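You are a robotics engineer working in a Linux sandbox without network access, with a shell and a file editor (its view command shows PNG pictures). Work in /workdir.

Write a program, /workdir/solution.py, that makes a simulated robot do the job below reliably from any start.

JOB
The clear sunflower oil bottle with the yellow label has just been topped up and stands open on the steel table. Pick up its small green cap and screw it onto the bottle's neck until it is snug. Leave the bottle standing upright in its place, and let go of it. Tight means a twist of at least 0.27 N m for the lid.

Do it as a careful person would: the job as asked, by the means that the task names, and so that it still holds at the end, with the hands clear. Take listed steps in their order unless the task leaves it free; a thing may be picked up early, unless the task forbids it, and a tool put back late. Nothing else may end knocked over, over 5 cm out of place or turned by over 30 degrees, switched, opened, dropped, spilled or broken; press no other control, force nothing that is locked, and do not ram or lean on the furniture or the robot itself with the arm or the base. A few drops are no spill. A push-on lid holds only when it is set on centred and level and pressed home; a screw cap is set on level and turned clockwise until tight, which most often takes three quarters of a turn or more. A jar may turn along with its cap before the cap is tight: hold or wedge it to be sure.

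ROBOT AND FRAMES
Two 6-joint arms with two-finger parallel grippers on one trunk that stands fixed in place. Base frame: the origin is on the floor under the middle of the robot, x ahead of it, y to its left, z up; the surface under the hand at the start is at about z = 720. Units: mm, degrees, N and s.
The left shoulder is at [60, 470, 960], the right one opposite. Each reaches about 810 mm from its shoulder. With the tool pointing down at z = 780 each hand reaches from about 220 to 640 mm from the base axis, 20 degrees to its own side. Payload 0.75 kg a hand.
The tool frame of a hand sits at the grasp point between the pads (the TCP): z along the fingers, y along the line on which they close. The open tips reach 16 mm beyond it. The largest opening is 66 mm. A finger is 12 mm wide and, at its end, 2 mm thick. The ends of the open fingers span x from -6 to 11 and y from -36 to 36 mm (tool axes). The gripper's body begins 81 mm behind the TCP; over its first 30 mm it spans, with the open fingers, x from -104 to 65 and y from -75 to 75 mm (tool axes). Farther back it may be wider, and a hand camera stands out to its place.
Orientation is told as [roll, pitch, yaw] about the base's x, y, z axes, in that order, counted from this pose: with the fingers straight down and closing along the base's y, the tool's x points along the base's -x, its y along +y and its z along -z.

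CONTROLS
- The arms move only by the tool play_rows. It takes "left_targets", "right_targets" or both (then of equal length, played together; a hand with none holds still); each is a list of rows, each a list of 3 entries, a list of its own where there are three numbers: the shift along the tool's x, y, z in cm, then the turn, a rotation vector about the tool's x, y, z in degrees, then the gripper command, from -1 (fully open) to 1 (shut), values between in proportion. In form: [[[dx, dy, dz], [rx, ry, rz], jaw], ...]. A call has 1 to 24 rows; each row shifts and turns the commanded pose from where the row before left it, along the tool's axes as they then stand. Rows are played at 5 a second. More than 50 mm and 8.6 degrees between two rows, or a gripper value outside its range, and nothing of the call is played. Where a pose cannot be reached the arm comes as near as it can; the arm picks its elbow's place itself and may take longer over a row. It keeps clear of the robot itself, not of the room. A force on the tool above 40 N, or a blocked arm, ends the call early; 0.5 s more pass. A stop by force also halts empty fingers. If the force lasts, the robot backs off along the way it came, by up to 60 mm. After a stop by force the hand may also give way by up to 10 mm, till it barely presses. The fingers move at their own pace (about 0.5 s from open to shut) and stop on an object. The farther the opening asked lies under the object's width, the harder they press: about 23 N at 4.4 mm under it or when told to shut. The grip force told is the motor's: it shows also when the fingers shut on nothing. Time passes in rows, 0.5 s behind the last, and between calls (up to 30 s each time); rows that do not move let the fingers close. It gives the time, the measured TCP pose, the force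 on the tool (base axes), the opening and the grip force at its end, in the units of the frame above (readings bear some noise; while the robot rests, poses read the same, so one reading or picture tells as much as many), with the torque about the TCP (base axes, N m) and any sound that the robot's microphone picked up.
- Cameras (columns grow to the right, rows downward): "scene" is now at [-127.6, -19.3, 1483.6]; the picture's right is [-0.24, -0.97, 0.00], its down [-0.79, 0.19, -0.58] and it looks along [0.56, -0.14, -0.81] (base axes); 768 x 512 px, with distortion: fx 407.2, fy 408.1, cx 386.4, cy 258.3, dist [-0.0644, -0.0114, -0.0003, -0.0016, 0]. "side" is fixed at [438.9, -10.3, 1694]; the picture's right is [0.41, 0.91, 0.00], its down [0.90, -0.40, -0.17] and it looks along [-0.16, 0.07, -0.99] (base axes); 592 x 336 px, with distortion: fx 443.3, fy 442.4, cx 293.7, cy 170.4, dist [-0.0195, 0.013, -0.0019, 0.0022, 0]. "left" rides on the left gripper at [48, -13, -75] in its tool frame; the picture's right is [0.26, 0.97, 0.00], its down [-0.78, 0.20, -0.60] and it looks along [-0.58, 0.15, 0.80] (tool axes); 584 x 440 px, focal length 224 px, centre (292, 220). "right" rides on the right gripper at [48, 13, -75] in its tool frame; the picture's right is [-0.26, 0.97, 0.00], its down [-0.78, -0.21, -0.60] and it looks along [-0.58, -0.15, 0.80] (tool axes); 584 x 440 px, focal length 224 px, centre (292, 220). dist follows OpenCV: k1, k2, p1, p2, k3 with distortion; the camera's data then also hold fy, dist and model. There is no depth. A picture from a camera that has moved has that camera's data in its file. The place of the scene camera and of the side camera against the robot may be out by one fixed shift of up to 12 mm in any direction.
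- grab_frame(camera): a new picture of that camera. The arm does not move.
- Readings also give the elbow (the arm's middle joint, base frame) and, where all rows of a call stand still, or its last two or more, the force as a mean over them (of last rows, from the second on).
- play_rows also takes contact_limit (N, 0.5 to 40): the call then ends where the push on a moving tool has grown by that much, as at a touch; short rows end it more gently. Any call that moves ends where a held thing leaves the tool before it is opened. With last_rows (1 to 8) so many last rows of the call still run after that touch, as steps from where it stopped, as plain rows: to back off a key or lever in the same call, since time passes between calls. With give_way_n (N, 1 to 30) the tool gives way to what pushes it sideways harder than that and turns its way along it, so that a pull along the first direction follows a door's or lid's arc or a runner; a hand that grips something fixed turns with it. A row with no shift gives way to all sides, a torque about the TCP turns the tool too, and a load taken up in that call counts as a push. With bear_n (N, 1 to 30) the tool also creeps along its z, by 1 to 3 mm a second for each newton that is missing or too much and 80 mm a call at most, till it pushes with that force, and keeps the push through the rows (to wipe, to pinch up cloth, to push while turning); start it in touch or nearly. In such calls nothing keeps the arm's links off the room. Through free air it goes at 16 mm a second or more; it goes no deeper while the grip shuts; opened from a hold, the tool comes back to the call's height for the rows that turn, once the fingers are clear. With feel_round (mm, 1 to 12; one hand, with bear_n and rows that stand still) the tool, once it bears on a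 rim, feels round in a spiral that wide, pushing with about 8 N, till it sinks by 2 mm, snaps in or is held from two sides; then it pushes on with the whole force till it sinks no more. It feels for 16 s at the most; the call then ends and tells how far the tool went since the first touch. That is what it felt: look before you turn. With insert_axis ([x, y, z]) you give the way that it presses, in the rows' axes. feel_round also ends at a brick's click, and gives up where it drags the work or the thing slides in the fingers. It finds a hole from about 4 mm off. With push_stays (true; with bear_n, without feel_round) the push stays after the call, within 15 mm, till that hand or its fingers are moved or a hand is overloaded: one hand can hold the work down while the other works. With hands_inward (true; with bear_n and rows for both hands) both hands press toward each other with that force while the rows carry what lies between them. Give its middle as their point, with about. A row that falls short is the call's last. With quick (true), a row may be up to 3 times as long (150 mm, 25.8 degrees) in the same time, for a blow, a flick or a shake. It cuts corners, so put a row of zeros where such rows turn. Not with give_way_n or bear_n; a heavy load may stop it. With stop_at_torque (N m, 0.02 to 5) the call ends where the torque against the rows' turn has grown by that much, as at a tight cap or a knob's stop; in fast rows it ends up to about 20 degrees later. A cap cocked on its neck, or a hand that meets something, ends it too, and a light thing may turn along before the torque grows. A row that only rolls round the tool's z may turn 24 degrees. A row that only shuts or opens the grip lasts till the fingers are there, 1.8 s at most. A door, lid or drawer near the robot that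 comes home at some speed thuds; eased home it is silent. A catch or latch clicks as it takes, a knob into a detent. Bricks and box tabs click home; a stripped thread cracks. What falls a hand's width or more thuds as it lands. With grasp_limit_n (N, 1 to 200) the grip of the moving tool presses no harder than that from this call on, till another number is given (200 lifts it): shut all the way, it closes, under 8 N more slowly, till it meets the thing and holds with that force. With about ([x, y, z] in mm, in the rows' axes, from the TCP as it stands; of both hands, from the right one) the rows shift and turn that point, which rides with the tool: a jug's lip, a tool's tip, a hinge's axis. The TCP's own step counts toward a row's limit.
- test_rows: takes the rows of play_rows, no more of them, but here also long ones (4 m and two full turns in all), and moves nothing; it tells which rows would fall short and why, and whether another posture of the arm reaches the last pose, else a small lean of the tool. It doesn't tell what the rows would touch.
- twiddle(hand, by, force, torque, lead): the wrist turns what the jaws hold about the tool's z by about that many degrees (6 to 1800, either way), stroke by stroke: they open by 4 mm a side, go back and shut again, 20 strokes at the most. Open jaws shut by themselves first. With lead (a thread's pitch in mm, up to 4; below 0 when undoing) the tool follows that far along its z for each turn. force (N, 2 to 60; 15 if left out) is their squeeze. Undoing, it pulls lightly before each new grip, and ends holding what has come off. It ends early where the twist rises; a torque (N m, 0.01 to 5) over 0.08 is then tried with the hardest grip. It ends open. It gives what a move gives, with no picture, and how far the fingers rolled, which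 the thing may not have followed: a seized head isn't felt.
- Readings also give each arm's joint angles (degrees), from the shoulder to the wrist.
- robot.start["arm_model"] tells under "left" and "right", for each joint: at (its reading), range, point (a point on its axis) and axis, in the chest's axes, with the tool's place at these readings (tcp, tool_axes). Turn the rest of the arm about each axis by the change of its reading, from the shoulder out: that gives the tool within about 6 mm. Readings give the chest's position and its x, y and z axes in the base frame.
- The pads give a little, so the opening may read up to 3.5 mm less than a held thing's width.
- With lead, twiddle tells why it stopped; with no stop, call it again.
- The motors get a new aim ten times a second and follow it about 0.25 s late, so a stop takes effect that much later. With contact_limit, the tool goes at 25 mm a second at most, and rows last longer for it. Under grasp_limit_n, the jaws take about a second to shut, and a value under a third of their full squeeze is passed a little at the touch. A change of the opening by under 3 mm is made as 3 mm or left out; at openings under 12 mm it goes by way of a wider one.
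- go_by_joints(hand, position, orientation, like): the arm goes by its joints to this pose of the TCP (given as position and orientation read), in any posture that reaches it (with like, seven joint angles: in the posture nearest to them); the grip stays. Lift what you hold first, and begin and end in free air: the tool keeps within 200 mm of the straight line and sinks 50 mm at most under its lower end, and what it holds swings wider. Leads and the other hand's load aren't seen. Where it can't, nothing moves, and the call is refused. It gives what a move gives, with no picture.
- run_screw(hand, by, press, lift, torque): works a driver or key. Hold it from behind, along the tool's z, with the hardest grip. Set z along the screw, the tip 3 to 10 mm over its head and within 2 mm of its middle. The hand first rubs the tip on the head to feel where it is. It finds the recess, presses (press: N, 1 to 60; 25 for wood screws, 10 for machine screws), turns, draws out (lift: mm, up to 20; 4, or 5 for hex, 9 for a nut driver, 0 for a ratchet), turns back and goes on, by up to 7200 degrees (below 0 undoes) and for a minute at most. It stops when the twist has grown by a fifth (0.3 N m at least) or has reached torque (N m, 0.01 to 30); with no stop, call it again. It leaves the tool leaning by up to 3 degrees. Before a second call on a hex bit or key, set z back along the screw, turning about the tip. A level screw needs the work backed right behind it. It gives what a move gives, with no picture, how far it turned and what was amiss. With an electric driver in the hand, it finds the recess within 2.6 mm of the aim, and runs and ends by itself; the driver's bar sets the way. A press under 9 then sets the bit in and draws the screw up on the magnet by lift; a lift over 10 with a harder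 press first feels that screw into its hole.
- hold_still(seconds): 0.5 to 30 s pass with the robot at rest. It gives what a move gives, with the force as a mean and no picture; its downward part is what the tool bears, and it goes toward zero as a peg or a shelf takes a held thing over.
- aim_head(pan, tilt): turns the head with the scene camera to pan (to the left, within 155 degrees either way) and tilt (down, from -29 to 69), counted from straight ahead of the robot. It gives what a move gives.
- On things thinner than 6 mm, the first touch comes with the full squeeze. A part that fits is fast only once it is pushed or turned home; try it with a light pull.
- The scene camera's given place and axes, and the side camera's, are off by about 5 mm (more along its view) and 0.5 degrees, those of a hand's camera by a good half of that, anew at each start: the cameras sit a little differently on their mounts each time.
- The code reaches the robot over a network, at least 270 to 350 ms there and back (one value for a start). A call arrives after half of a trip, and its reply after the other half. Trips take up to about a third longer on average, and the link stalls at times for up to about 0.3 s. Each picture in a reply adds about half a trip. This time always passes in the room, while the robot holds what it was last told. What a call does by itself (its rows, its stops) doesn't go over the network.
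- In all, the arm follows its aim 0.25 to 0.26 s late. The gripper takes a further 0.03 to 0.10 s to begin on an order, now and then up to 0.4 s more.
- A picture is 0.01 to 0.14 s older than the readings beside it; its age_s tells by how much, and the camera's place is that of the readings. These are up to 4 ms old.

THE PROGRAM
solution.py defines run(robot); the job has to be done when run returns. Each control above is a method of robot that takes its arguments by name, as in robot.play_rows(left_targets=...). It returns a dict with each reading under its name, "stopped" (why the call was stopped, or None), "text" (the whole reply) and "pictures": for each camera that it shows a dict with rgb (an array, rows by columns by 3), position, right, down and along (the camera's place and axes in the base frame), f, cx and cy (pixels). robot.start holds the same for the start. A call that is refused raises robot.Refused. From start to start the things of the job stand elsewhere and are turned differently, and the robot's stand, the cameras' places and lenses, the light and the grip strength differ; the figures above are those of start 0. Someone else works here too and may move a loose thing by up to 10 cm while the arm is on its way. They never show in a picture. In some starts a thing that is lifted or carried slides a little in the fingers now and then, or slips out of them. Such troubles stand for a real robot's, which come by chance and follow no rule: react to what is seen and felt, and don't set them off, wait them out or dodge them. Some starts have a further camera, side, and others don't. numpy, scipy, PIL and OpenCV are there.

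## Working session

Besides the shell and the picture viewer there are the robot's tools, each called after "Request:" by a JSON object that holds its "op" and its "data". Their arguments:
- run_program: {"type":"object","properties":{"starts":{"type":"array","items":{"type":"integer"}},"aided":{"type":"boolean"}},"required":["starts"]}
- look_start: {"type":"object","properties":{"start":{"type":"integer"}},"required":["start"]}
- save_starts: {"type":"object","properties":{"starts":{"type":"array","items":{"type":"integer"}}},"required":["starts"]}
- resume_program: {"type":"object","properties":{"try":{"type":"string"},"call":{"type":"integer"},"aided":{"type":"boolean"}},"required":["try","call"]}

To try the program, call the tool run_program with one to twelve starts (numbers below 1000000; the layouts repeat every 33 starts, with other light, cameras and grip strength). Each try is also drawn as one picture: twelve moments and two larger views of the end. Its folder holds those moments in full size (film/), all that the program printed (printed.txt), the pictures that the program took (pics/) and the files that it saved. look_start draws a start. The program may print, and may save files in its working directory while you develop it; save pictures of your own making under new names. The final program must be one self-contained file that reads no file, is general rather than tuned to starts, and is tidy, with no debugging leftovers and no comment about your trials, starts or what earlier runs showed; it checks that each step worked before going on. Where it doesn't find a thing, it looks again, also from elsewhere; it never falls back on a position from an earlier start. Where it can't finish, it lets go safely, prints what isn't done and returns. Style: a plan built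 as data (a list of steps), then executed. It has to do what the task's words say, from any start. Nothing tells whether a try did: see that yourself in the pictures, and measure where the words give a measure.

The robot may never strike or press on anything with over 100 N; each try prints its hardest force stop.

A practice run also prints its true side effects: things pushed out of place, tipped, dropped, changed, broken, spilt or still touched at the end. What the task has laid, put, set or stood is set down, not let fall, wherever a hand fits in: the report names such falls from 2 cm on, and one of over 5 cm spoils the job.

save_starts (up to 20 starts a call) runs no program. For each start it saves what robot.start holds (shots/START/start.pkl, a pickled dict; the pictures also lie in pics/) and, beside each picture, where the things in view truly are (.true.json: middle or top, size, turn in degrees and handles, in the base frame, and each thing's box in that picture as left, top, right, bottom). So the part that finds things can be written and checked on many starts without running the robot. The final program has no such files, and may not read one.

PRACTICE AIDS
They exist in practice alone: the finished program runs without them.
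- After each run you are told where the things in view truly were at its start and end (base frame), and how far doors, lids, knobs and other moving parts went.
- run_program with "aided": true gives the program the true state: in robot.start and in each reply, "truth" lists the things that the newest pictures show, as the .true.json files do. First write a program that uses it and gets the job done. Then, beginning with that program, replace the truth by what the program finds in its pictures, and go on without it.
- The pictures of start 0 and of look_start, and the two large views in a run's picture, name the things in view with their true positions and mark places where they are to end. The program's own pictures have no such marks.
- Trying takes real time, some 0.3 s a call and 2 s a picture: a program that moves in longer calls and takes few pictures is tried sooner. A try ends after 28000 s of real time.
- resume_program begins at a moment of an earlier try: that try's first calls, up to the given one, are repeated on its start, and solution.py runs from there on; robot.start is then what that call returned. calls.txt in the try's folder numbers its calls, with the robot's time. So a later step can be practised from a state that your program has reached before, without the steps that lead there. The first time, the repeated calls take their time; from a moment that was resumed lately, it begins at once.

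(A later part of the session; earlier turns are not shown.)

View /workdir/viz/a.png

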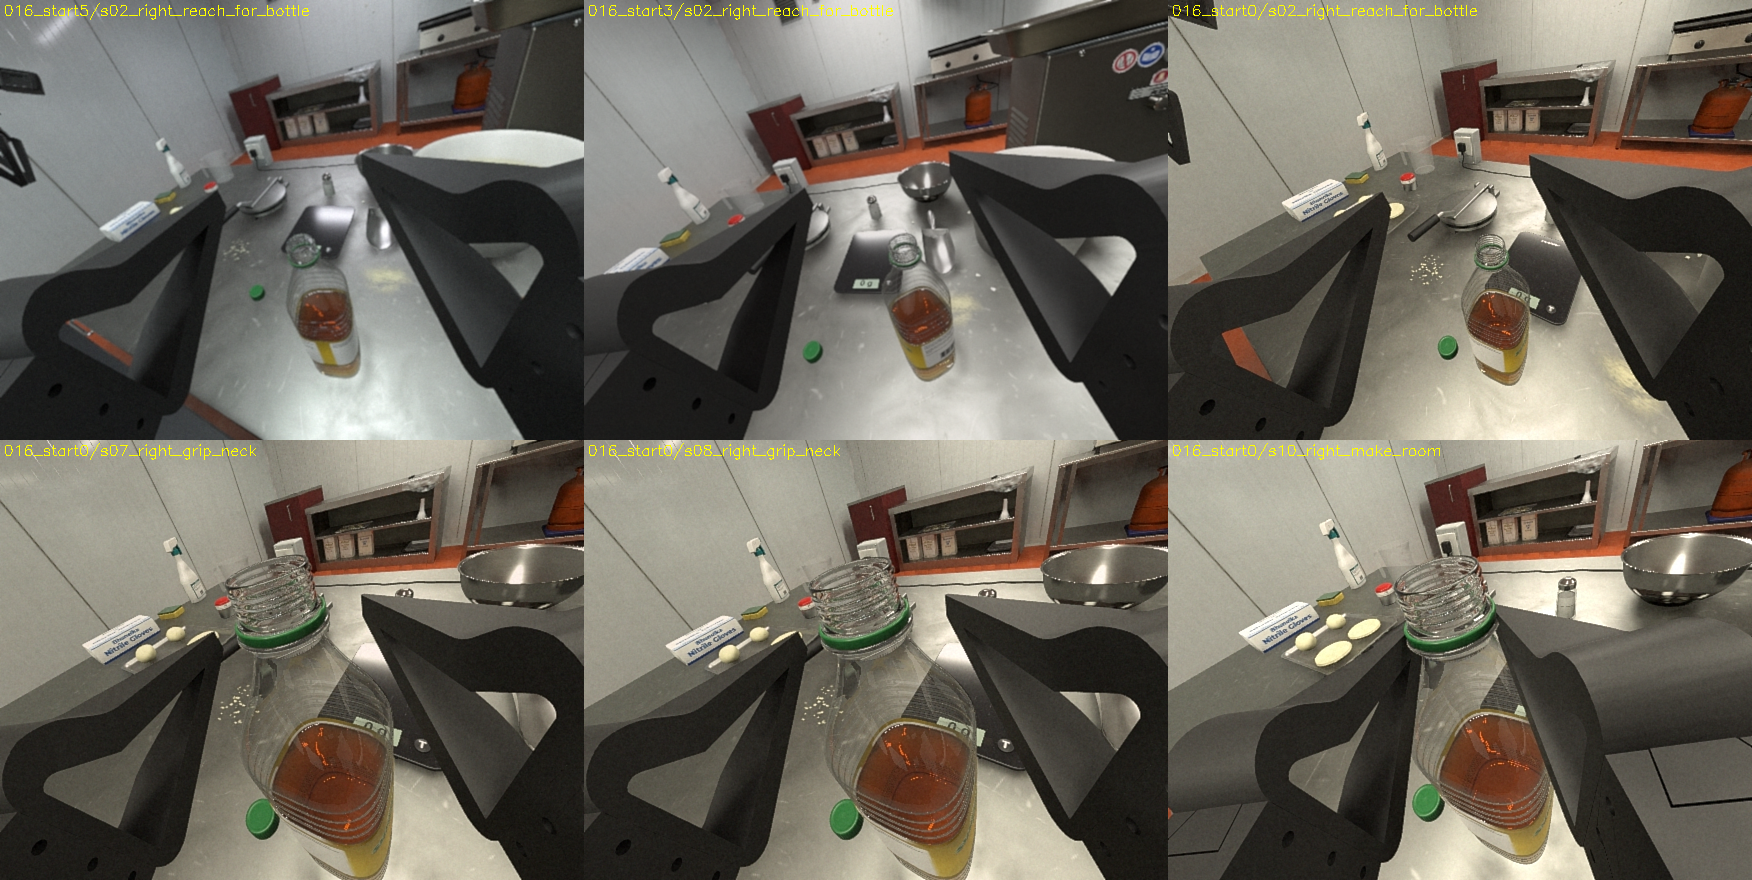

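```bash
cd /workdir && ls && wc -l parts/*.py && cat parts/base.py parts/motion.py
```

```text
__pycache__
an1.py
build.sh
bundle.py
camerr.py
capcal.py
crop.py
dev.py
fing.py
fing2.py
fing3.py
head.py
kin.py
lg.sh
manh.py
montage.py
ortho.py
parts
pics
ringcal.py
runs
shots
showp.py
solution.py
start0
summ.py
t_fit.py
t_survey.py
viz
   42 parts/base.py
   38 parts/devhook.py
   19 parts/devresume.py
   22 parts/exp1.py
   20 parts/exp2.py
   27 parts/exp3.py
   30 parts/exp4.py
   63 parts/exp5.py
   23 parts/exp6.py
   13 parts/exp7.py
   18 parts/exp8.py
    8 parts/exp9.py
   76 parts/find.py
  377 parts/job.py
   27 parts/kin0.py
  196 parts/motion.py
   67 parts/motion0.py
  217 parts/vision1.py
 1283 total
import warnings

import cv2
import numpy as np
from scipy.ndimage import gaussian_filter, map_coordinates
from scipy.optimize import least_squares
from scipy.spatial.transform import Rotation

warnings.filterwarnings("ignore", message="Gimbal lock")

UP = np.array([0.0, 0.0, 1.0])
FINGERS_DOWN = np.diag([-1.0, 1.0, -1.0])


def rot(vector):
    """Rotation matrix (or matrices) of a rotation vector in degrees."""
    return Rotation.from_rotvec(vector, degrees=True).as_matrix()


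def rotvec(matrix):
    return Rotation.from_matrix(matrix).as_rotvec(degrees=True)


def unit(v):
    return v / np.linalg.norm(v, axis=-1, keepdims=True)


def size(v):
    return float(np.linalg.norm(v))


def swing(a, b):
    """Rotation vector of the least turn that takes direction a to direction b."""
    axis = np.cross(a, b)
    return axis / max(size(axis), 1e-9) * np.degrees(np.arctan2(size(axis), a @ b))


def grid(reach, step, dims):
    ticks = np.arange(-reach, reach + step / 2, step)
    return np.stack(np.meshgrid(*[ticks] * dims), -1).reshape(-1, dims)




def sideways(bearing):
    """Tool axes with level fingers pointing along a bearing and the camera on top."""
    return rot([0, 0, bearing]) @ np.array([[0.0, 0, 1], [0, -1, 0], [1, 0, 0]])


def downward(bearing, tilt=0.0):
    """Tool axes with the fingers down, leaning toward a bearing, and the camera looking that way."""
    return rot([0, 0, bearing]) @ rot([0, -tilt, 0]) @ FINGERS_DOWN


def bearing_of(v):
    return float(np.degrees(np.arctan2(v[1], v[0])))


def flat(v):
    return v * np.array([1.0, 1.0, 0.0])


class Setback(Exception):
    """A step did not work. The plan goes on from the step `back_to`, else with the same step again."""

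    def __init__(self, message, back_to=None):
        super().__init__(message)
        self.back_to = back_to


class Link:
    """The robot and its newest readings."""

    def __init__(self, robot):
        self.robot, self.readings = robot, robot.start

    def call(self, control, **arguments):
        try:
            self.readings = getattr(self.robot, control)(**arguments)
        except self.robot.Refused as refusal:
            raise Setback(f"{control} was refused: {refusal}") from refusal
        return self.readings

    def picture(self, camera):
        return self.robot.grab_frame(camera=camera)["pictures"][camera]


class Hand:
    """One arm with its gripper and camera. `lean` turns the axes as read into the true ones."""

    JOINTS = [0, 1, 3, 4, 5, 6]
    RUN_UP = np.array([0.8, 3.0, 1.4, 1.4, -1.4, 1.2])  # degrees: a little over each joint's dead band
    EASE = [0.25, 0.22, 0.19, 0.13, 0.10, 0.06, 0.03, 0.02]
    STILL = np.zeros(6)

    def __init__(self, link, side):
        self.link, self.side = link, side
        self.model = {key: np.array(value) for key, value in link.robot.start["arm_model"][side].items()}
        self.chest = np.array(link.robot.start["chest position"])
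        self.shoulder = self.chest + self.model["point"][1]
        self.lean, self.mount, self.jaw = np.eye(3), None, -1.0
        self.aim = self.read_axes

    def read(self, name):
        return np.array(self.link.readings[f"{self.side}_{name}"], float)

    @property
    def position(self):
        return self.read("position")

    @property
    def read_axes(self):
        return Rotation.from_euler("xyz", self.read("orientation"), degrees=True).as_matrix() @ FINGERS_DOWN

    @property
    def axes(self):
        return self.lean @ self.read_axes

    @property
    def gap(self):
        return float(self.read("finger_gap"))

    @property
    def holds(self):
        """Whether the jaws are shut on something as wide as the cap or the neck."""
        return self.jaw > 0.9 and 24 < self.gap < 44

    @property
    def twist(self):
        """Torque against a clockwise roll."""
        return float(-self.read("wrist_torque") @ self.read_axes[:, 2])

    @property
    def roll_angle(self):
        """The last joint's angle, growing with a clockwise roll."""
        sense = np.sign(self.model["axis"][6] @ self.model["tool_axes"][2])
        return float(sense * self.read("joint angles")[6])

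    def point(self, offset):
        return self.position + self.axes @ offset

    def jacobian(self):
        """Shift and turn of the TCP for one degree of each joint."""
        angles = self.read("joint angles") - self.model["at"]
        turn, shift, columns = np.eye(3), self.chest, []
        for i in self.JOINTS:
            axis, point = turn @ unit(self.model["axis"][i]), turn @ self.model["point"][i] + shift
            columns.append(np.r_[np.radians(np.cross(axis, self.position - point)), axis])
            step = rot(axis * angles[i])
            turn, shift = step @ turn, step @ (shift - point) + point
        return np.array(columns).T

    def play(self, steps, **options):
        """Play steps, each a shift and a turn in base axes. Returns whether a limit in the options ended them."""
        for first in range(0, len(steps), 24):
            rows = []
            for step in steps[first:first + 24]:
                rows.append([(step[:3] @ self.aim / 10).tolist(), (step[3:] @ self.aim).tolist(), self.jaw])
                self.aim = rot(step[3:]) @ self.aim
            stopped = self.link.call("play_rows", **{f"{self.side}_targets": rows}, **options)["stopped"]
            if stopped or size(rotvec(self.aim @ self.read_axes.T)) > 9:
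                self.aim = self.read_axes
            if stopped and options:
                return True
            if stopped:
                raise Setback(stopped)
        return False

    def way_to(self, position, axes):
        return np.r_[position - self.position, rotvec(self.lean.T @ axes @ self.read_axes.T)]

    @staticmethod
    def split(way, pace=30.0):
        count = int(max(1, np.ceil(size(way[:3]) / pace), np.ceil(size(way[3:]) / 8)))
        return [way / count] * count

    def shift(self, by, pace=30.0, **options):
        return self.play(self.split(np.r_[by, 0, 0, 0], pace), **options)

    def roll(self, by, pace=20.0, **options):
        """Roll clockwise about the fingers' direction, at so many degrees a row."""
        count = int(max(1, np.ceil(abs(by) / pace)))
        return self.play([np.r_[0, 0, 0, self.aim[:, 2] * by / count]] * count, **options)

    def move(self, position, axes, pace=30.0):
        """Go straight to about a pose, at so many millimetres a row."""
        self.play(self.split(self.way_to(position, axes), pace))

    def settle(self, position, axes, within=1.2):
        """Go exactly to a pose. Each joint takes a short run-up that lifts the hand and lowers it again,
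        so that the joint's friction always ends on the same side."""
        for _ in range(5):
            run_up = self.jacobian() @ self.RUN_UP
            steps = self.split(self.way_to(position, axes) - run_up, 20)
            self.play(steps + [self.STILL] + [run_up * share for share in self.EASE])
            way = self.way_to(position, axes)
            if size(way[:3] * [1, 1, 0.7]) < within and size(way[3:]) < 0.7 * within:
                return

    def lower_to_touch(self, depth):
        """Go down until something bears the hand. The first part only takes up the joints' friction."""
        self.shift(-18 * UP, pace=3)
        return self.shift(-depth * UP, pace=3, contact_limit=7)

    def swing_to(self, position, axes, posture):
        """Go to a pose by the joints, in the posture nearest to the given one."""
        angles = Rotation.from_matrix(self.lean.T @ axes @ FINGERS_DOWN).as_euler("xyz", degrees=True)
        stopped = self.link.call("go_by_joints", hand=self.side, position=position.tolist(),
                                 orientation=angles.tolist(), like=posture)["stopped"]
        self.aim = self.read_axes if stopped else self.lean.T @ axes
        if stopped:
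            raise Setback(stopped)

    def grip(self, opening):
        """Set the jaws to an opening in millimetres; 0 is the full grip."""
        self.jaw = float(np.clip(1 - opening / 33, -1, 1))
        self.play([self.STILL] * 3)

    def look(self, level=False):
        """A view from the hand's camera. With `level`, the room's edges in it first correct the hand's lean."""
        picture = self.link.picture(self.side)
        place = (picture["position"] - self.position) @ self.read_axes
        view = View(picture, place, self.read_axes.T @ np.array([picture[k] for k in ("right", "down", "along")]).T)
        if self.mount is None and self.gap > 60:
            self.mount = mount_shift(view, self.gap)
        view.position = self.point(place if self.mount is None else place + self.mount)
        view.axes = self.axes @ view.axes
        up = true_up(view) if level else None
        if up is not None:
            self.level_by(up, view)
        return view

    def level_by(self, up, view):
        """Take in that the direction `up` in a view of this hand is the true vertical, if that is believable."""
        turn = rot(swing(up, UP))
        if size(rotvec(turn @ self.lean)) < 10:
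            self.lean = turn @ self.lean
            view.position, view.axes = self.position + turn @ (view.position - self.position), turn @ view.axes
```

```bash
cd /workdir && cat parts/job.py parts/devhook.py parts/devresume.py build.sh lg.sh
```

```text
SNUG = 0.48  # N m as read at the wrist, which includes the wrist's own friction
LEAST_TWIST = 0.34  # N m as read: what must be reached where a grip slips before SNUG
ROLL_LIMIT = 163.0

PARK = {"left": (np.array([310.0, 340, 1120]), downward(-25)), "right": (np.array([310.0, -340, 1120]), downward(0))}
SIDE_POSTURE = [70, 20, 0, 120, 35, -60, 160]
NECK_GRIP = np.array([10.5, 0, 7])  # where the ring lies in the right tool frame
PICK_GRIP = np.array([2.5, 0, 10.5])  # where the cap's middle lies in the left tool frame, to carry it
SCREW_GRIP = np.array([0.5, 0, 12.5])  # the same, to turn it
GRIPPER_BODY = np.array([[x, y, z] for x in (-104, -20, 65) for y in (-75, 0, 75) for z in (-81, -111)]
                        + [[x, y, z] for x in (-50, 50) for y in (-50, 50) for z in (-20, -160, -220)], float)


class Job:
    """The right hand holds the bottle by its neck, the left one handles the cap.

    The left hand can point straight down over the neck only near its own shoulder, so the right
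    hand stands the bottle there for the capping and puts it back afterwards."""

    def __init__(self, robot):
        self.link = Link(robot)
        self.left, self.right = Hand(self.link, "left"), Hand(self.link, "right")
        self.ring = None  # middle of the neck's ring
        self.home = None  # the same where the bottle belongs
        self.cap = None  # middle of the cap on the table
        self.edge = None  # x of the table's front edge
        self.neck_shape = RING
        self.standing = True

    # Looking

    def scene_views(self):
        """Views of the table from the head, first straight ahead and then to the sides."""
        for pan, tilt in ((0, 52), (-15, 46), (15, 58)):
            self.link.call("aim_head", pan=pan, tilt=tilt)
            yield View(self.link.picture("scene"))
        if "side" in self.link.robot.start["pictures"]:
            yield View(self.link.picture("side"))

    def see_neck(self, near, reach, level=True):
        """Middle of the ring as the right camera sees it."""
        for _ in range(2):
            found = find(self.neck_shape, self.right.look(level), near, reach)
            if found:
                return found[0]
        return None

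    def clear_the_view(self):
        for hand in (self.left, self.right):
            hand.move(*PARK[hand.side], pace=45)

    def find_bottle(self):
        for view in self.scene_views():
            foot = spot_bottle(view)
            if foot is not None:
                self.ring = foot + RING_HEIGHT * UP
                self.edge = spot_table_edge(view, foot[0]) or foot[0] - 45
                return
        raise Setback("the bottle is not to be seen")

    # The bottle

    def neck_axes(self, ring):
        return sideways(bearing_of(ring - self.right.shoulder) - 20)

    def reach_for_bottle(self):
        hand, axes = self.right, self.neck_axes(self.ring)
        hand.swing_to(self.ring - 100 * axes[:, 2] + 135 * UP, axes, SIDE_POSTURE)
        for height in (135, 60, 10):
            for _ in range(3):
                ring = self.see_neck(self.ring, 150)
                if ring is None:
                    self.withdraw_right()
                    raise Setback("the bottle's neck is not where it was", back_to=Job.find_bottle)
                moved, self.ring = size(flat(ring - self.ring)), ring
                if moved < 35:
                    break
                axes = self.neck_axes(ring)
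                hand.move(flat(ring - 100 * axes[:, 2]) + hand.position[2] * UP, axes)
            hand.move(self.ring - 90 * axes[:, 2] + height * UP, axes)

    def grip_neck(self):
        """Open the jaws, centre them on the neck of the standing bottle and shut them."""
        hand, axes = self.right, self.neck_axes(self.ring)
        hand.grip(66)
        for attempt in range(7):
            ring = self.see_neck(self.ring, 120)
            if ring is None:
                hand.shift(-40 * axes[:, 2])
                continue
            self.ring = ring
            off = (ring - hand.point(NECK_GRIP)) @ axes
            if (np.abs(off) < np.array([1.5, 2, 2.5]) * (1 if attempt < 4 else 4)).all():
                hand.grip(0)
                break
            stand_off = 45 if off[2] > 60 or abs(off[1]) > 12 else 0
            hand.settle(ring - axes @ NECK_GRIP - stand_off * axes[:, 2], axes, within=3 if stand_off else 1.5)
        if not hand.holds:
            raise Setback("the right hand has not got the bottle's neck")
        if self.home is None:
            self.home = self.ring

    def carry_bottle(self, spot):
        """Lift the bottle just off the table, take it to a spot and stand it there, gripped anew."""
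        hand = self.right
        if not self.standing:
            self.stand_bottle()
        if not hand.holds:
            self.grip_neck()
        if size(flat(spot - self.ring)) < 8:
            return
        rest, in_hand = self.ring[2], NECK_GRIP
        self.standing = False
        for _ in range(30):
            way = flat(spot - hand.point(in_hand))
            over_cap = self.cap is not None and size(flat(self.cap - hand.position)) < 130
            rise = rest + (40 if over_cap else 18) - hand.point(in_hand)[2]
            if rise < 9 and size(way) < 3:
                break
            step = way * min(1, 45 / size(way)) * (rise < 9)
            axes = self.neck_axes(hand.point(in_hand) + step)
            hand.move(hand.point(in_hand) + step + rise * UP - axes @ in_hand, axes, pace=10)
            ring = self.see_neck(hand.point(in_hand), 40, level=False)
            if ring is not None:
                in_hand = (ring - hand.position) @ hand.axes
            if not hand.holds or in_hand[0] < -6 or not -8 < in_hand[2] < 14:
                raise Setback("the bottle has slid in the fingers")
        self.stand_bottle()

    def stand_bottle(self):
        """Lower the bottle onto the table, let it stand free and grip it again."""
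        hand = self.right
        if hand.holds:
            hand.lower_to_touch(50)
        self.standing = True
        self.ring = flat(hand.point(NECK_GRIP)) + self.ring[2] * UP
        self.grip_neck()

    def withdraw_right(self):
        hand = self.right
        hand.grip(66)
        hand.shift(-80 * hand.axes[:, 2] + 25 * UP, pace=15)
        hand.shift((TABLE + 400 - hand.position[2]) * UP)

    # The cap

    def cap_views(self):
        yield from self.scene_views()
        for position, bearing in (([310, 200, 1100], -60), ([330, 300, 1100], 0), ([310, 200, 1100], -130)):
            self.left.move(np.array(position, float), downward(bearing, 10))
            yield self.left.look()

    def find_cap(self):
        hand = self.left
        hand.grip(66)
        if hand.position[2] < TABLE + 340:
            hand.move(self.lobby(hand.position[2]), hand.axes)
        hand.move(*PARK["left"])
        for view in self.cap_views():
            for place in spot_caps(view):
                if place[0] > self.edge - 60 and size(flat(place - hand.shoulder)) < 760:
                    self.cap = place
                    return
        raise Setback("the cap is not to be seen")

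    def lobby(self, height):
        """A place for the left hand to wait, over the free front of the table."""
        return np.array([self.edge + 110, 300, height])

    def pick_axes(self):
        """Fingers down, or leaning outward as far as the arm needs to reach the cap."""
        way = flat(self.cap - self.left.shoulder)
        return downward(bearing_of(way), np.degrees(np.arcsin(np.clip((size(way) - 550) / 200, 0, 0.75))))

    def room_for_pick(self, ring):
        """Least gap that the left hand keeps to the bottle and the right hand on its way to the cap."""
        axes = self.pick_axes()
        above = self.cap - 110 * axes[:, 2]
        way = np.r_[np.linspace(self.lobby(above[2]), above, 8), [self.cap]]
        body = (way[:, None] + GRIPPER_BODY @ axes.T).reshape(-1, 3)
        back = -self.neck_axes(ring)[:, 2]
        return min(np.linalg.norm(flat(body - ring - distance * back), axis=1).min() - radius
                   for distance, radius in ((0, 52), (120, 80), (220, 60)))

    def make_room(self):
        """Stand the bottle aside if it is in the way of the left hand."""
        if self.standing and self.room_for_pick(self.ring) > 25:
            return
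        spots = [np.array([x, y, self.ring[2]]) for x in np.arange(max(self.edge + 70, 300), self.edge + 250, 20)
                 for y in np.arange(-260, 100, 20)]
        for spot in sorted(spots, key=lambda s: size(s - self.ring)):
            if 390 < size(flat(spot - self.right.shoulder)) < 690 and self.room_for_pick(spot) > 40:
                self.left.move(*PARK["left"])
                self.carry_bottle(spot)
                return
        raise Setback("there is no room to reach the cap")

    def pick_cap(self):
        hand, axes = self.left, self.pick_axes()
        above = self.cap - 110 * axes[:, 2]
        hand.move(self.lobby(hand.position[2]), axes)
        hand.move(self.lobby(above[2] + 20), axes)
        hand.move(above + 15 * UP, axes, pace=20)
        for attempt in range(8):
            view = hand.look()
            found = find(CAP, view, self.cap, 40)
            if found is None:
                hand.shift(-80 * axes[:, 2] * (attempt > 0))
                raise Setback("the cap is not where it was", back_to=Job.find_cap)
            if attempt == 1:
                hand.level_by((find(CAP, view, found[0], 10, stiffness=0.05) or found)[1], view)
                found = find(CAP, view, self.cap, 40) or found
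            self.cap = found[0]
            off = (self.cap - hand.point(PICK_GRIP)) @ axes
            if (np.abs(off) < np.array([2, 3, 2]) * (1 if attempt < 5 else 1.7)).all():
                hand.grip(0)
                break
            stand_off = 45 if off[2] > 70 or abs(off[1]) > 12 else 0
            hand.settle(self.cap - axes @ PICK_GRIP - stand_off * axes[:, 2], axes, within=3 if stand_off else 1.5)
        hand.move(self.cap - 110 * axes[:, 2], axes, pace=20)
        self.check_cap_held()
        self.cap, self.cap_axis = None, UP @ axes
        hand.move(self.lobby(above[2]), axes)

    def check_cap_held(self):
        if not self.left.holds:
            raise Setback("the cap is not in the left hand", back_to=Job.find_cap)

    # Capping

    def bring_bottle(self):
        """Stand the bottle where the left hand can point straight down onto its neck."""
        shoulder = self.left.shoulder
        x = max(self.edge + 65, 300)
        self.carry_bottle(np.array([x, shoulder[1] - np.sqrt(max(480 ** 2 - (x - shoulder[0]) ** 2, 0)), self.ring[2]]))

    def bring_cap(self):
        """Hold the cap level over the neck, with the fingers to either side of the right camera's view."""
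        hand = self.left
        self.check_cap_held()
        height = TABLE + RING_HEIGHT
        hand.move(self.lobby(height + 100), hand.axes)
        axes = downward(bearing_of(-self.right.axes[:, 2]))
        axes = rot(swing(axes @ self.cap_axis, UP)) @ axes
        hand.move(flat(self.ring) + (height + 100) * UP, axes)
        hand.settle(flat(self.ring) + (height + 46) * UP - axes @ PICK_GRIP, axes, within=3)
        self.check_cap_held()

    def set_cap_on(self):
        hand = self.left
        self.check_cap_held()
        self.ring = self.see_neck(self.ring, 15, level=False)
        centre, axis, misses = self.ring + 46 * UP, UP, 0
        for attempt in range(12):
            found = find(CAP, self.right.look(), centre, 45, axis, stiffness=0.15, beside_ring=self.ring)
            self.check_cap_held()
            if found is None:
                hand.shift(-6 * UP, pace=2)
                continue
            centre, axis = found
            off, turn = centre - self.ring, swing(axis, UP)
            log('CAP off', off, 'turn', turn)
            if off[2] < SEATED + 4 and size(flat(off)) < 4:
                hand.shift(6 * UP)
                hand.grip(48)
                self.neck_shape = CLOSURE
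                return
            before = hand.position
            if off[2] < 42 and size(flat(off)) < 1.2 + 0.1 * attempt and size(turn) < 2.5:
                hand.shift((SEATED - 1 - off[2]) * UP, pace=1.5)
            else:
                axes = rot(turn) @ hand.axes
                hand.settle(hand.point(PICK_GRIP) - off + 37 * UP - axes @ PICK_GRIP, axes, within=1.0)
                axis = UP
            centre = centre + hand.position - before
        raise Setback("the cap does not go onto the neck")

    def grip_cap(self):
        """Wind the open left hand back, centre it upright on the cap and shut it."""
        hand = self.left
        hand.grip(48)
        cap = hand.point(SCREW_GRIP)
        hand.shift(25 * UP)
        upright = rot(swing(hand.axes[:, 2], -UP)) @ hand.axes
        hand.move(cap + 30 * UP, upright)
        hand.roll(-ROLL_LIMIT - hand.roll_angle)
        for attempt in range(7):
            found = find(CLOSURE, hand.look(level=attempt < 2), cap - SEATED * UP, 25)
            if found is None:
                hand.shift(10 * UP)
                continue
            cap = found[0] + SEATED * UP
            upright = rot(swing(hand.axes[:, 2], -UP)) @ hand.axes
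            off = (cap - hand.point(SCREW_GRIP)) @ upright
            log('GRIP off', off, 'lean', rotvec(hand.lean), 'tilt', swing(hand.axes[:, 2], -UP))
            if (np.abs(off) < np.array([1.5, 2, 1.8]) * (1 if attempt < 4 else 1.6)).all():
                hand.grip(0)
                break
            hand.settle(cap - upright @ SCREW_GRIP + 16 * UP * (size(off[:2]) > 5), upright)
        if not hand.holds:
            raise Setback("the left hand has not got the cap on the neck")

    def screw_cap(self):
        hand = self.left
        for _ in range(5):
            self.grip_cap()
            hand.shift(-3 * UP)
            stopped, strained = False, 0
            while hand.roll_angle < ROLL_LIMIT - 6 and hand.holds:
                if stopped or hand.twist > 0.18:
                    stopped = hand.roll(4)
                else:
                    stopped = hand.roll(min(96, ROLL_LIMIT - hand.roll_angle), pace=8, stop_at_torque=0.15)
                strained += hand.twist > LEAST_TWIST
                log('TWIST %.2f at %.0f' % (hand.twist, hand.roll_angle))
                if hand.twist > SNUG or strained > 4:
                    self.twist = hand.twist
                    return
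        raise Setback("the cap does not get tight")

    def withdraw_left(self):
        hand = self.left
        hand.roll(-2)
        hand.shift(6 * UP)
        hand.grip(50)
        hand.shift(75 * UP, pace=15)
        hand.roll(-hand.roll_angle)
        hand.move(*PARK["left"])

    def check_seat(self):
        view = self.right.look()
        found = find(CAP, view, self.ring + SEATED * UP, 15, stiffness=0.15, beside_ring=self.ring)
        log('SEAT', found and (found[0] - self.ring, swing(found[1], UP)))

    def put_bottle_back(self):
        self.carry_bottle(self.home)


PLAN = [
    ("move the hands out of the view", Job.clear_the_view),
    ("find the bottle", Job.find_bottle),
    ("reach for the bottle", Job.reach_for_bottle),
    ("take the bottle by its neck", Job.grip_neck),
    ("find the cap", Job.find_cap),
    ("make room to reach the cap", Job.make_room),
    ("pick up the cap", Job.pick_cap),
    ("stand the bottle between the hands", Job.bring_bottle),
    ("bring the cap over the neck", Job.bring_cap),
    ("set the cap on the neck", Job.set_cap_on),
    ("screw the cap tight", Job.screw_cap),
    ("take the left hand away", Job.withdraw_left),
    ("check the cap's seat", Job.check_seat),
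    ("put the bottle back in its place", Job.put_bottle_back),
    ("let go of the bottle", Job.withdraw_right),
]


def run(robot):
    job, actions = Job(robot), [action for _, action in PLAN]
    index, setbacks = 0, 0
    while index < len(PLAN):
        name, action = PLAN[index]
        tag(action.__name__)
        try:
            action(job)
            index += 1
        except Setback as setback:
            print(f"{name}: {setback}")
            log('SETBACK', setback)
            setbacks += 1
            if setbacks > 4:
                print("Not done: " + "; ".join(name for name, _ in PLAN[index:]))
                return
            index = actions.index(setback.back_to or action)
    print(f"Done: the cap took {job.twist:.2f} N m.")


import pickle, time
np.set_printoptions(precision=1, suppress=True, linewidth=200)
LOG = open('log.txt', 'w', buffering=1)
def log(*a): print(*a, file=LOG)
HANDS = {}
STATE = dict(n=0, calls=0, truth=None, tag='')
def brief(r, side):
    g = lambda k: np.array(r.get(side + '_' + k))
    return '%s p%s F%s T%s gap %s/%s q%s' % (side[0], g('position'), g('force'), np.array2string(g('wrist_torque'), precision=2), g('finger_gap'), g('grasp_force'), g('joint angles'))
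_real_call = Link.call
def _call(self, control, **arguments):
    r = _real_call(self, control, **arguments)
    STATE['calls'] += 1
    sides = [s for s in ('left', 'right') if s + '_targets' in arguments or arguments.get('hand') == s]
    opts = {k: (len(v) if k.endswith('targets') else v) for k, v in arguments.items() if k not in ('position', 'orientation', 'like')}
    known = {'time_s', 'stopped', 'text', 'pictures', 'truth', 'chest position', 'chest axes', 'head pan, tilt'}
    extra = ''
    log(' #%d t%.1f' % (STATE['calls'], r['time_s']), control.replace('play_rows','pr'), ' '.join('%s=%s'%(k.replace('_targets','').replace('grasp_limit_n','gl'),v) for k,v in opts.items()), *[brief(r, s) for s in sides], r['stopped'] or '', extra or '')
    notes = [l for l in r['text'].split('\n') if l and not l.startswith(('left_', 'right_', 'time_s', 'chest', 'head pan', 'left joints allow', 'right joints allow'))]
    if notes: log('      TEXT', ' | '.join(notes)[:600])
    return r
def _picture(self, camera):
    g = self.robot.grab_frame(camera=camera); p = g['pictures'][camera]
    STATE['n'] += 1; STATE['calls'] += 1; STATE['truth'] = g.get('truth')
    h = HANDS.get(camera)
    name = 's%02d_%s_%s.pkl' % (STATE['n'], camera, STATE['tag'])
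    pickle.dump(dict(pic=p, cam=camera, truth=g.get('truth'), lean=h and h.lean, mount=h and h.mount,
                     read={k: v for k, v in self.readings.items() if k not in ('pictures', 'text', 'arm_model')}), open(name, 'wb'))
    log(' #%d' % STATE['calls'], name, [(t['name'][:3], t['centre'], t['yaw'], t['tilt']) for t in g.get('truth') or [] if t['name'] in ('lid', 'sunflower oil bottle')])
    return p
Link.call, Link.picture = _call, _picture
_hand_init = Hand.__init__
def _init(self, link, side):
    _hand_init(self, link, side); HANDS[side] = self
Hand.__init__ = _init
def tag(t): STATE['tag'] = t; log('==', t)


class Resumed:
    def __init__(self, robot, start):
        self._r = robot; self.start = dict(robot.start)
        self.start['arm_model'] = pickle.load(open('/workdir/shots/%d/start.pkl' % start, 'rb'))['arm_model']
    def __getattr__(self, k): return getattr(self._r, k)
def resume(robot, start, run):
    robot = Resumed(robot, start)
    first = robot.hold_still(seconds=0.5)
    for k, v in first.items(): robot.start.setdefault(k, v)
    link = Link(robot); L, R = Hand(link, 'left'), Hand(link, 'right')
    S = pickle.load(open('/workdir/runs/%s/state.pkl' % run, 'rb'))
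    L.lean, L.mount, L.jaw, L.aim = S['L']; R.lean, R.mount, R.jaw, R.aim = S['R']
    return link, L, R, S
def sight(R, ring, capguess, axis=UP):
    v = R.look(); r = find(RING, v, ring, 15); c = find(CAP, v, capguess, 25, axis)
    log('SEE ring', r and r[0], 'cap', c and c[0], 'd', c and (c[0] - ring), 'in tool', c and (c[0] - ring) @ R.axes)
    return r and r[0], c and c[0]
#!/bin/bash
# usage: build.sh part1 part2 ...
cd /workdir/parts; cat base.py vision1.py find.py motion.py "$@" > ../solution.py; python -m py_compile ../solution.py
#!/bin/bash
# compact log: lg.sh run [from-pattern] [to-pattern]
f=$1/log.txt
if [ -n "$2" ]; then sed -n "/$2/,/${3:-ZZZZ}/p" $f; else cat $f; fi | sed -E 's/ q\[[^]]*\]//; s/  +/ /g; s/\[ /[/g' | cut -c1-${W:-170}
```

```bash
cd /workdir && cat parts/vision1.py parts/find.py
```

```text
def sample(image, uv):
    """Values of an image at pixel coordinates, whose origin is the corner of the first pixel."""
    if image.ndim == 3:
        return np.stack([sample(image[..., i], uv) for i in range(3)], -1)
    return map_coordinates(image, [uv[..., 1] - 0.5, uv[..., 0] - 0.5], order=1, mode="nearest")


class View:
    """A white-balanced picture with its camera's place and axes in some frame."""

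    def __init__(self, picture, position=None, axes=None):
        rgb = picture["rgb"].astype(np.float32)
        light = rgb.mean(2)
        plain = (np.ptp(rgb, axis=2) < 0.25 * light) & (light > 50) & (rgb.max(2) < 245)
        cast = np.median(rgb[plain] / light[plain][:, None], axis=0) if plain.sum() > 500 else np.ones(3)
        self.rgb = (rgb / cast).astype(np.float32)
        self.grey = self.rgb.mean(2)
        red, green, blue = np.moveaxis(cv2.GaussianBlur(self.rgb, (0, 0), 0.7), 2, 0)
        self.green = (green - np.maximum(red, blue)) / (green + 20)
        self.amber = (red - blue) / (red + 30) * (red > 0.95 * green)
        self.position = np.array(picture["position"] if position is None else position, float)
        self.axes = np.array([picture[k] for k in ("right", "down", "along")]).T if axes is None else axes
        self.focal = np.array([picture["f"], picture.get("fy", picture["f"])])
        self.centre = np.array([picture["cx"], picture["cy"]])
        self.dist = np.array(picture.get("dist", np.zeros(5)), float)

    def _distort(self, xy):
        if not self.dist.any():
            return xy
        k1, k2, p1, p2, k3 = self.dist
        x, y = xy[..., 0], xy[..., 1]
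        r = np.minimum(x * x + y * y, 2.0)
        gain = 1 + r * (k1 + r * (k2 + r * k3))
        return np.stack([x * gain + 2 * p1 * x * y + p2 * (r + 2 * x * x),
                         y * gain + 2 * p2 * x * y + p1 * (r + 2 * y * y)], -1)

    def project(self, points):
        local = (points - self.position) @ self.axes
        return self._distort(local[..., :2] / np.maximum(local[..., 2:], 1.0)) * self.focal + self.centre

    def ray(self, uv):
        seen = (np.asarray(uv, float) - self.centre) / self.focal
        xy = seen
        for _ in range(8):
            xy = xy + seen - self._distort(xy)
        return np.concatenate([xy, np.ones_like(xy[..., :1])], -1) @ self.axes.T

    def inside(self, uv, margin=2):
        return ((uv > margin) & (uv < np.array(self.grey.shape[::-1]) - margin)).all(-1)


def finger_edges(half_gap):
    """Points on the outline of both fingertips and the outline's direction there, in the tool frame."""
    points, along = [], []
    for side in (-1, 1):
        for x in np.linspace(0.4, 5.8, 8):
            points.append([x, side * half_gap, 16])
            along.append([1, 0, 0])
        for back in np.linspace(2, 26, 14):
            points.append([-1.6 - 0.358 * back, side * (half_gap + 0.097 * back), 16 - back])
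            along.append([-0.358, 0.097 * side, -1])
        for back in np.linspace(2, 22, 12):
            points.append([8.2 + 0.178 * back, side * (half_gap + 2 + 0.519 * back), 16 - back])
            along.append([0.178, 0.519 * side, -1])
    return np.array(points), np.array(along, float)


def mount_shift(view, gap):
    """How far a hand camera (view in the tool frame) truly sits from its given place, or None."""
    points, along = finger_edges(gap / 2)
    uv = view.project(points)
    tangent = unit(view.project(points + 0.1 * along) - uv)
    normal = np.c_[tangent[:, 1], -tangent[:, 0]]
    flesh = np.c_[np.full(len(points), 2.0), np.sign(points[:, 1]) * (gap / 2 + 3), points[:, 2] - 3]
    normal *= np.sign(((uv - view.project(flesh)) * normal).sum(1))[:, None]
    shade = np.log(gaussian_filter(view.grey, 0.6) + 25)
    shifts = grid(10, 1.0, 3)
    tried = view.project(points - shifts[:, None])
    contrast = np.clip(sample(shade, tried + 2 * normal) - sample(shade, tried - 2 * normal), -0.5, 0.5)
    shift = shifts[contrast.sum(1).argmax()]
    steps = np.arange(-3, 3.01, 0.25)
    for _ in range(3):
        uv = view.project(points - shift)
        profile = sample(view.grey, uv[:, None] + steps[:, None] * normal[:, None])
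        rise = np.clip(np.diff(profile, axis=1), 0, None) ** 3
        edge = uv + normal * ((rise * (steps[1:] - 0.125)).sum(1) / (rise.sum(1) + 1e-6))[:, None]
        clear = profile[:, -3:].mean(1) > 1.5 * profile[:, :3].mean(1) + 5
        if clear.sum() < 30:
            return None
        fit = least_squares(lambda s: ((view.project(points - s) - edge) * normal).sum(1)[clear], shift,
                            loss="soft_l1", f_scale=0.3)
        shift = fit.x
    return shift if np.median(np.abs(fit.fun)) < 0.5 else None


def true_up(view):
    """The vertical, from the upright and level edges of the room in a view that looks across it, or None."""
    grey = (255 * np.clip(view.grey / 255, 0, 1) ** 0.7).astype(np.uint8)
    lines = cv2.createLineSegmentDetector(cv2.LSD_REFINE_STD).detect(grey)[0]
    if lines is None:
        return None
    ends = lines.reshape(-1, 2, 2) + 0.5
    length = np.linalg.norm(ends[:, 0] - ends[:, 1], axis=1)
    ends, length = ends[length > 14], length[length > 14]
    rays = view.ray(ends) @ view.axes
    middle = rays.mean(1)

    def misses(turns):
        """Pixels by which each line's end misses the way to each of the three vanishing points."""
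        directions = np.swapaxes(view.axes.T @ rot(turns), 1, 2)
        normal = np.cross(middle, directions[:, :, None])
        return (normal * rays[:, 0]).sum(-1) / np.hypot(normal[..., 0], normal[..., 1]) * view.focal[0]

    def best(turns, slack):
        spread = np.hypot(0.25, length / 2 * np.radians(slack))
        votes = np.sqrt(length) * np.exp(-0.5 * (np.abs(misses(turns)).min(1) / spread) ** 2)
        return turns[votes.sum(1).argmax()]

    turn = best(best(grid(10.5, 1.5, 3), 1.2) + grid(2, 0.5, 3), 0.5)
    weight = np.minimum(np.sqrt(length / 40), 1.5)
    for _ in range(3):
        miss = np.abs(misses([turn])[0])
        family = miss.argmin(0)
        used = np.flatnonzero(miss.min(0) < np.hypot(0.5, length / 2 * np.radians(0.8)))
        fit = least_squares(lambda t: np.r_[misses([t])[0][family[used], used] * weight[used], t / 40], turn,
                            loss="soft_l1", f_scale=0.2)
        turn = fit.x
    doubt = 0.2 * np.sqrt(np.diag(np.linalg.inv(fit.jac.T @ fit.jac)))[:2].max()
    if doubt > 0.4 or length[used][family[used] == 2].sum() < 200:
        return None
    return rot(turn) @ UP


def green_patches(view, least, faint=0.09):
    """Masks of the green patches that have a strongly green core of at least so many pixels."""
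    count, labels = cv2.connectedComponents((view.green > faint).astype(np.uint8), connectivity=4)
    core = np.bincount(labels[view.green > 0.2], minlength=count)
    return [labels == i for i in range(1, count) if core[i] >= least]


def outline(view, patch):
    """Sub-pixel points along the outline of a green patch."""
    contour = max(cv2.findContours(patch.astype(np.uint8), cv2.RETR_EXTERNAL, cv2.CHAIN_APPROX_NONE)[0], key=len)
    points = contour[:, 0] + 0.5
    smooth = gaussian_filter(points, (2, 0), mode="wrap")
    tangent = unit(np.roll(smooth, -1, 0) - np.roll(smooth, 1, 0) + 1e-6)
    normal = np.c_[-tangent[:, 1], tangent[:, 0]]
    steps = np.arange(-2.5, 3.51, 0.25)
    colours = sample(view.rgb, smooth[:, None] + steps[:, None] * normal[:, None])
    inner, outer = colours[:, :3].mean(1), colours[:, -3:].mean(1)
    change = inner - outer
    share = ((colours - outer[:, None]) * change[:, None]).sum(2) / ((change ** 2).sum(1)[:, None] + 1e-6)
    edge = smooth + normal * (steps[0] - 0.125 + 0.25 * np.clip(share, 0, 1).sum(1))[:, None]
    return edge[view.inside(edge, 4)]


def circles(centre, axis, profile, count=72):
    """Points on the circles of a body of revolution, given as (radius, height) pairs."""
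    first = unit(np.cross(axis, [0.36, 0.8, 0.48]))
    angle = np.linspace(0, 2 * np.pi, count, endpoint=False)[:, None]
    rim = np.cos(angle) * first + np.sin(angle) * np.cross(axis, first)
    return np.concatenate([centre + r * rim + h * axis for r, h in profile])


BEARINGS = np.c_[np.cos(np.radians(np.arange(0, 360, 3))), np.sin(np.radians(np.arange(0, 360, 3)))]


class Shape:
    """A convex body of revolution, as (radius, height) pairs about its middle, maybe with a hole in its top."""

    def __init__(self, profile, faint, hole=None):
        self.profile, self.faint, self.hole = profile, faint, hole
        self.radius = max(r for r, _ in profile)

    def width(self, view, centre):
        """About how many pixels wide the body shows."""
        return 2 * self.radius * view.focal[0] / size(centre - view.position)

    def misses(self, view, edge, centre, axis):
        """Signed pixel distances of points from the outline; negative inside."""
        def beyond(profile):
            support = (view.project(circles(centre, axis, profile)) @ BEARINGS.T).max(0)
            return (edge @ BEARINGS.T - support).max(1)

        outer = beyond(self.profile)
        return outer if self.hole is None else np.maximum(outer, -beyond([self.hole]))

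    def guess(self, view, edge, axis):
        """A first place for the body, from its width across the axis."""
        rays = unit(view.ray(edge))
        sight = unit(rays.mean(0))
        across = unit(np.cross(sight, axis) + 1e-3 * view.axes[:, 0])
        offsets = rays @ across
        half = np.ptp(offsets) / 2
        middle = unit(sight + across * (offsets.min() + half))
        return view.position + middle * self.radius / half

    def fit(self, view, edge, centre, axis, stiffness=None, scales=(8.0, 3.0, 1.2, 0.7, 0.7)):
        """Fit to outline points, some of which may belong to what hides the body.

        The axis stays as given unless a stiffness (pixels per degree) lets it lean.
        Returns the centre, the axis and the points' signed distances."""
        first = unit(np.cross(axis, [0.36, 0.8, 0.48]))
        leans = np.array([first, np.cross(axis, first)])

        def pose(x):
            return centre + x[:3], axis if stiffness is None else rot(x[3:] @ leans) @ axis

        x = np.zeros(3 if stiffness is None else 5)
        for scale in scales:
            miss = self.misses(view, edge, *pose(x))
            weight = 1 / (1 + (miss / np.where(miss < 0, scale, 2 * scale)) ** 2)
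            x = least_squares(lambda p: np.r_[weight * self.misses(view, edge, *pose(p)), p[:3] / 50,
                                              p[3:] * (stiffness or 0)], x, max_nfev=8).x
        return (*pose(x), self.misses(view, edge, *pose(x)))




TABLE = 720.0
RING_HEIGHT = 252.0  # of the green tamper ring, over the bottle's foot
SEATED = 15.0  # height of the cap's middle over the ring once it is on the thread

CAP = Shape([(17.9, -9), (17.72, 6.57), (16.95, 8.27), (15.15, 9)], faint=0.09)
RING = Shape([(17.9, -1.75), (17.9, 1.75)], faint=0.14, hole=(16.6, 1.75))
CLOSURE = Shape(RING.profile + [(r, h + SEATED) for r, h in CAP.profile], faint=0.09)


def find(shape, view, near, reach, axis=UP, stiffness=None, beside_ring=None):
    """Centre and axis of the green shape that shows best within reach of a point, or None."""
    edges = [outline(view, patch) for patch in green_patches(view, 12, shape.faint)]
    if beside_ring is not None:
        edges = [edge[RING.misses(view, edge, beside_ring, UP) > 3] for edge in edges]
    edges = [edge for edge in edges if len(edge) >= 15]
    leeway = np.array([reach, reach, min(reach, 45)])
    guesses = [shape.guess(view, edge, axis) for edge in edges]
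    best, most = None, 1.0
    for start in [near] + [g for g in guesses if (np.abs(g - near) < leeway + 0.2 * size(g - view.position)).all()]:
        parts = [e for e in edges if np.median(shape.misses(view, e, start, axis)) < 0.2 * shape.width(view, start)]
        if not parts:
            continue
        centre, fitted_axis, miss = shape.fit(view, np.concatenate(parts), start, axis, stiffness)
        score = ((np.abs(miss) < 0.8).sum() - 0.5 * (miss > 3).sum()) / shape.width(view, centre)
        if score > most and (np.abs(centre - near) < leeway).all():
            best, most = (centre, fitted_axis), score
    find.score = most
    return best


def spot_bottle(view):
    """Foot of the upright bottle, from the outline of its amber oil in a view from afar, or None."""
    feet = np.c_[grid(450, 6, 2) + [450, 0], np.full(151 ** 2, TABLE)]
    feet = feet[view.inside(view.project(feet), 10)]
    away = unit((feet - view.position) * [1, 1, 0])[:, None]
    across = np.cross(UP, away)
    amber = np.clip(view.amber / 0.35, 0, 1)

    def share(places):
        far, side, high = np.array(places, float).T[:, :, None]
        return sample(amber, view.project(feet[:, None] + far * away + side * across + high * UP)).mean(1)

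    surface = share([(a, b, 130) for a in (-25, 0, 25) for b in (-25, 0, 25)])
    base = share([(-33, b, h) for b in (-18, 0, 18) for h in (8, 18)])
    around = share([(0, b, h) for b in (-54, 54) for h in (30, 80, 130)]
                   + [(a, b, h) for a, h in ((-56, 0), (56, 140)) for b in (-15, 0, 15)])
    score = (surface + base) / 2 - around
    good = score > score.max() - 0.08
    return feet[good].mean(0) if score.max() > 0.55 and np.ptp(feet[good], axis=0).max() < 80 else None


def spot_caps(view):
    """Places on the table where a green patch of the cap's size shows, the likeliest first."""
    found = []
    for patch in green_patches(view, 8, CAP.faint):
        ray = view.ray(np.argwhere(patch).mean(0)[::-1] + 0.5)
        if ray[2] > -0.2:
            continue
        centre = view.position + ray * (TABLE + 9 - view.position[2]) / ray[2]
        whole = cv2.contourArea(cv2.convexHull(view.project(circles(centre, UP, CAP.profile)).astype(np.float32)))
        share = patch.sum() / whole
        if 0.4 < share < 1.6:
            found.append((abs(share - 1), centre))
    return [centre for _, centre in sorted(found, key=lambda item: item[0])]


def spot_table_edge(view, before):
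    """x of the table's front edge: the last long step from dark to steel short of x = before, or None."""
    xs, ys = np.arange(120.0, before, 3), np.arange(-250.0, 300, 10)
    points = np.stack(np.broadcast_arrays(xs[:, None], ys, TABLE), -1)
    shade = np.log(sample(view.grey, view.project(points)) + 10)
    step = np.median(shade[6:] - shade[:-6], axis=1)
    strong = np.flatnonzero(step > max(0.15, 0.5 * step.max()))
    return float(xs[strong[-1]] + 3) if len(strong) else None
```

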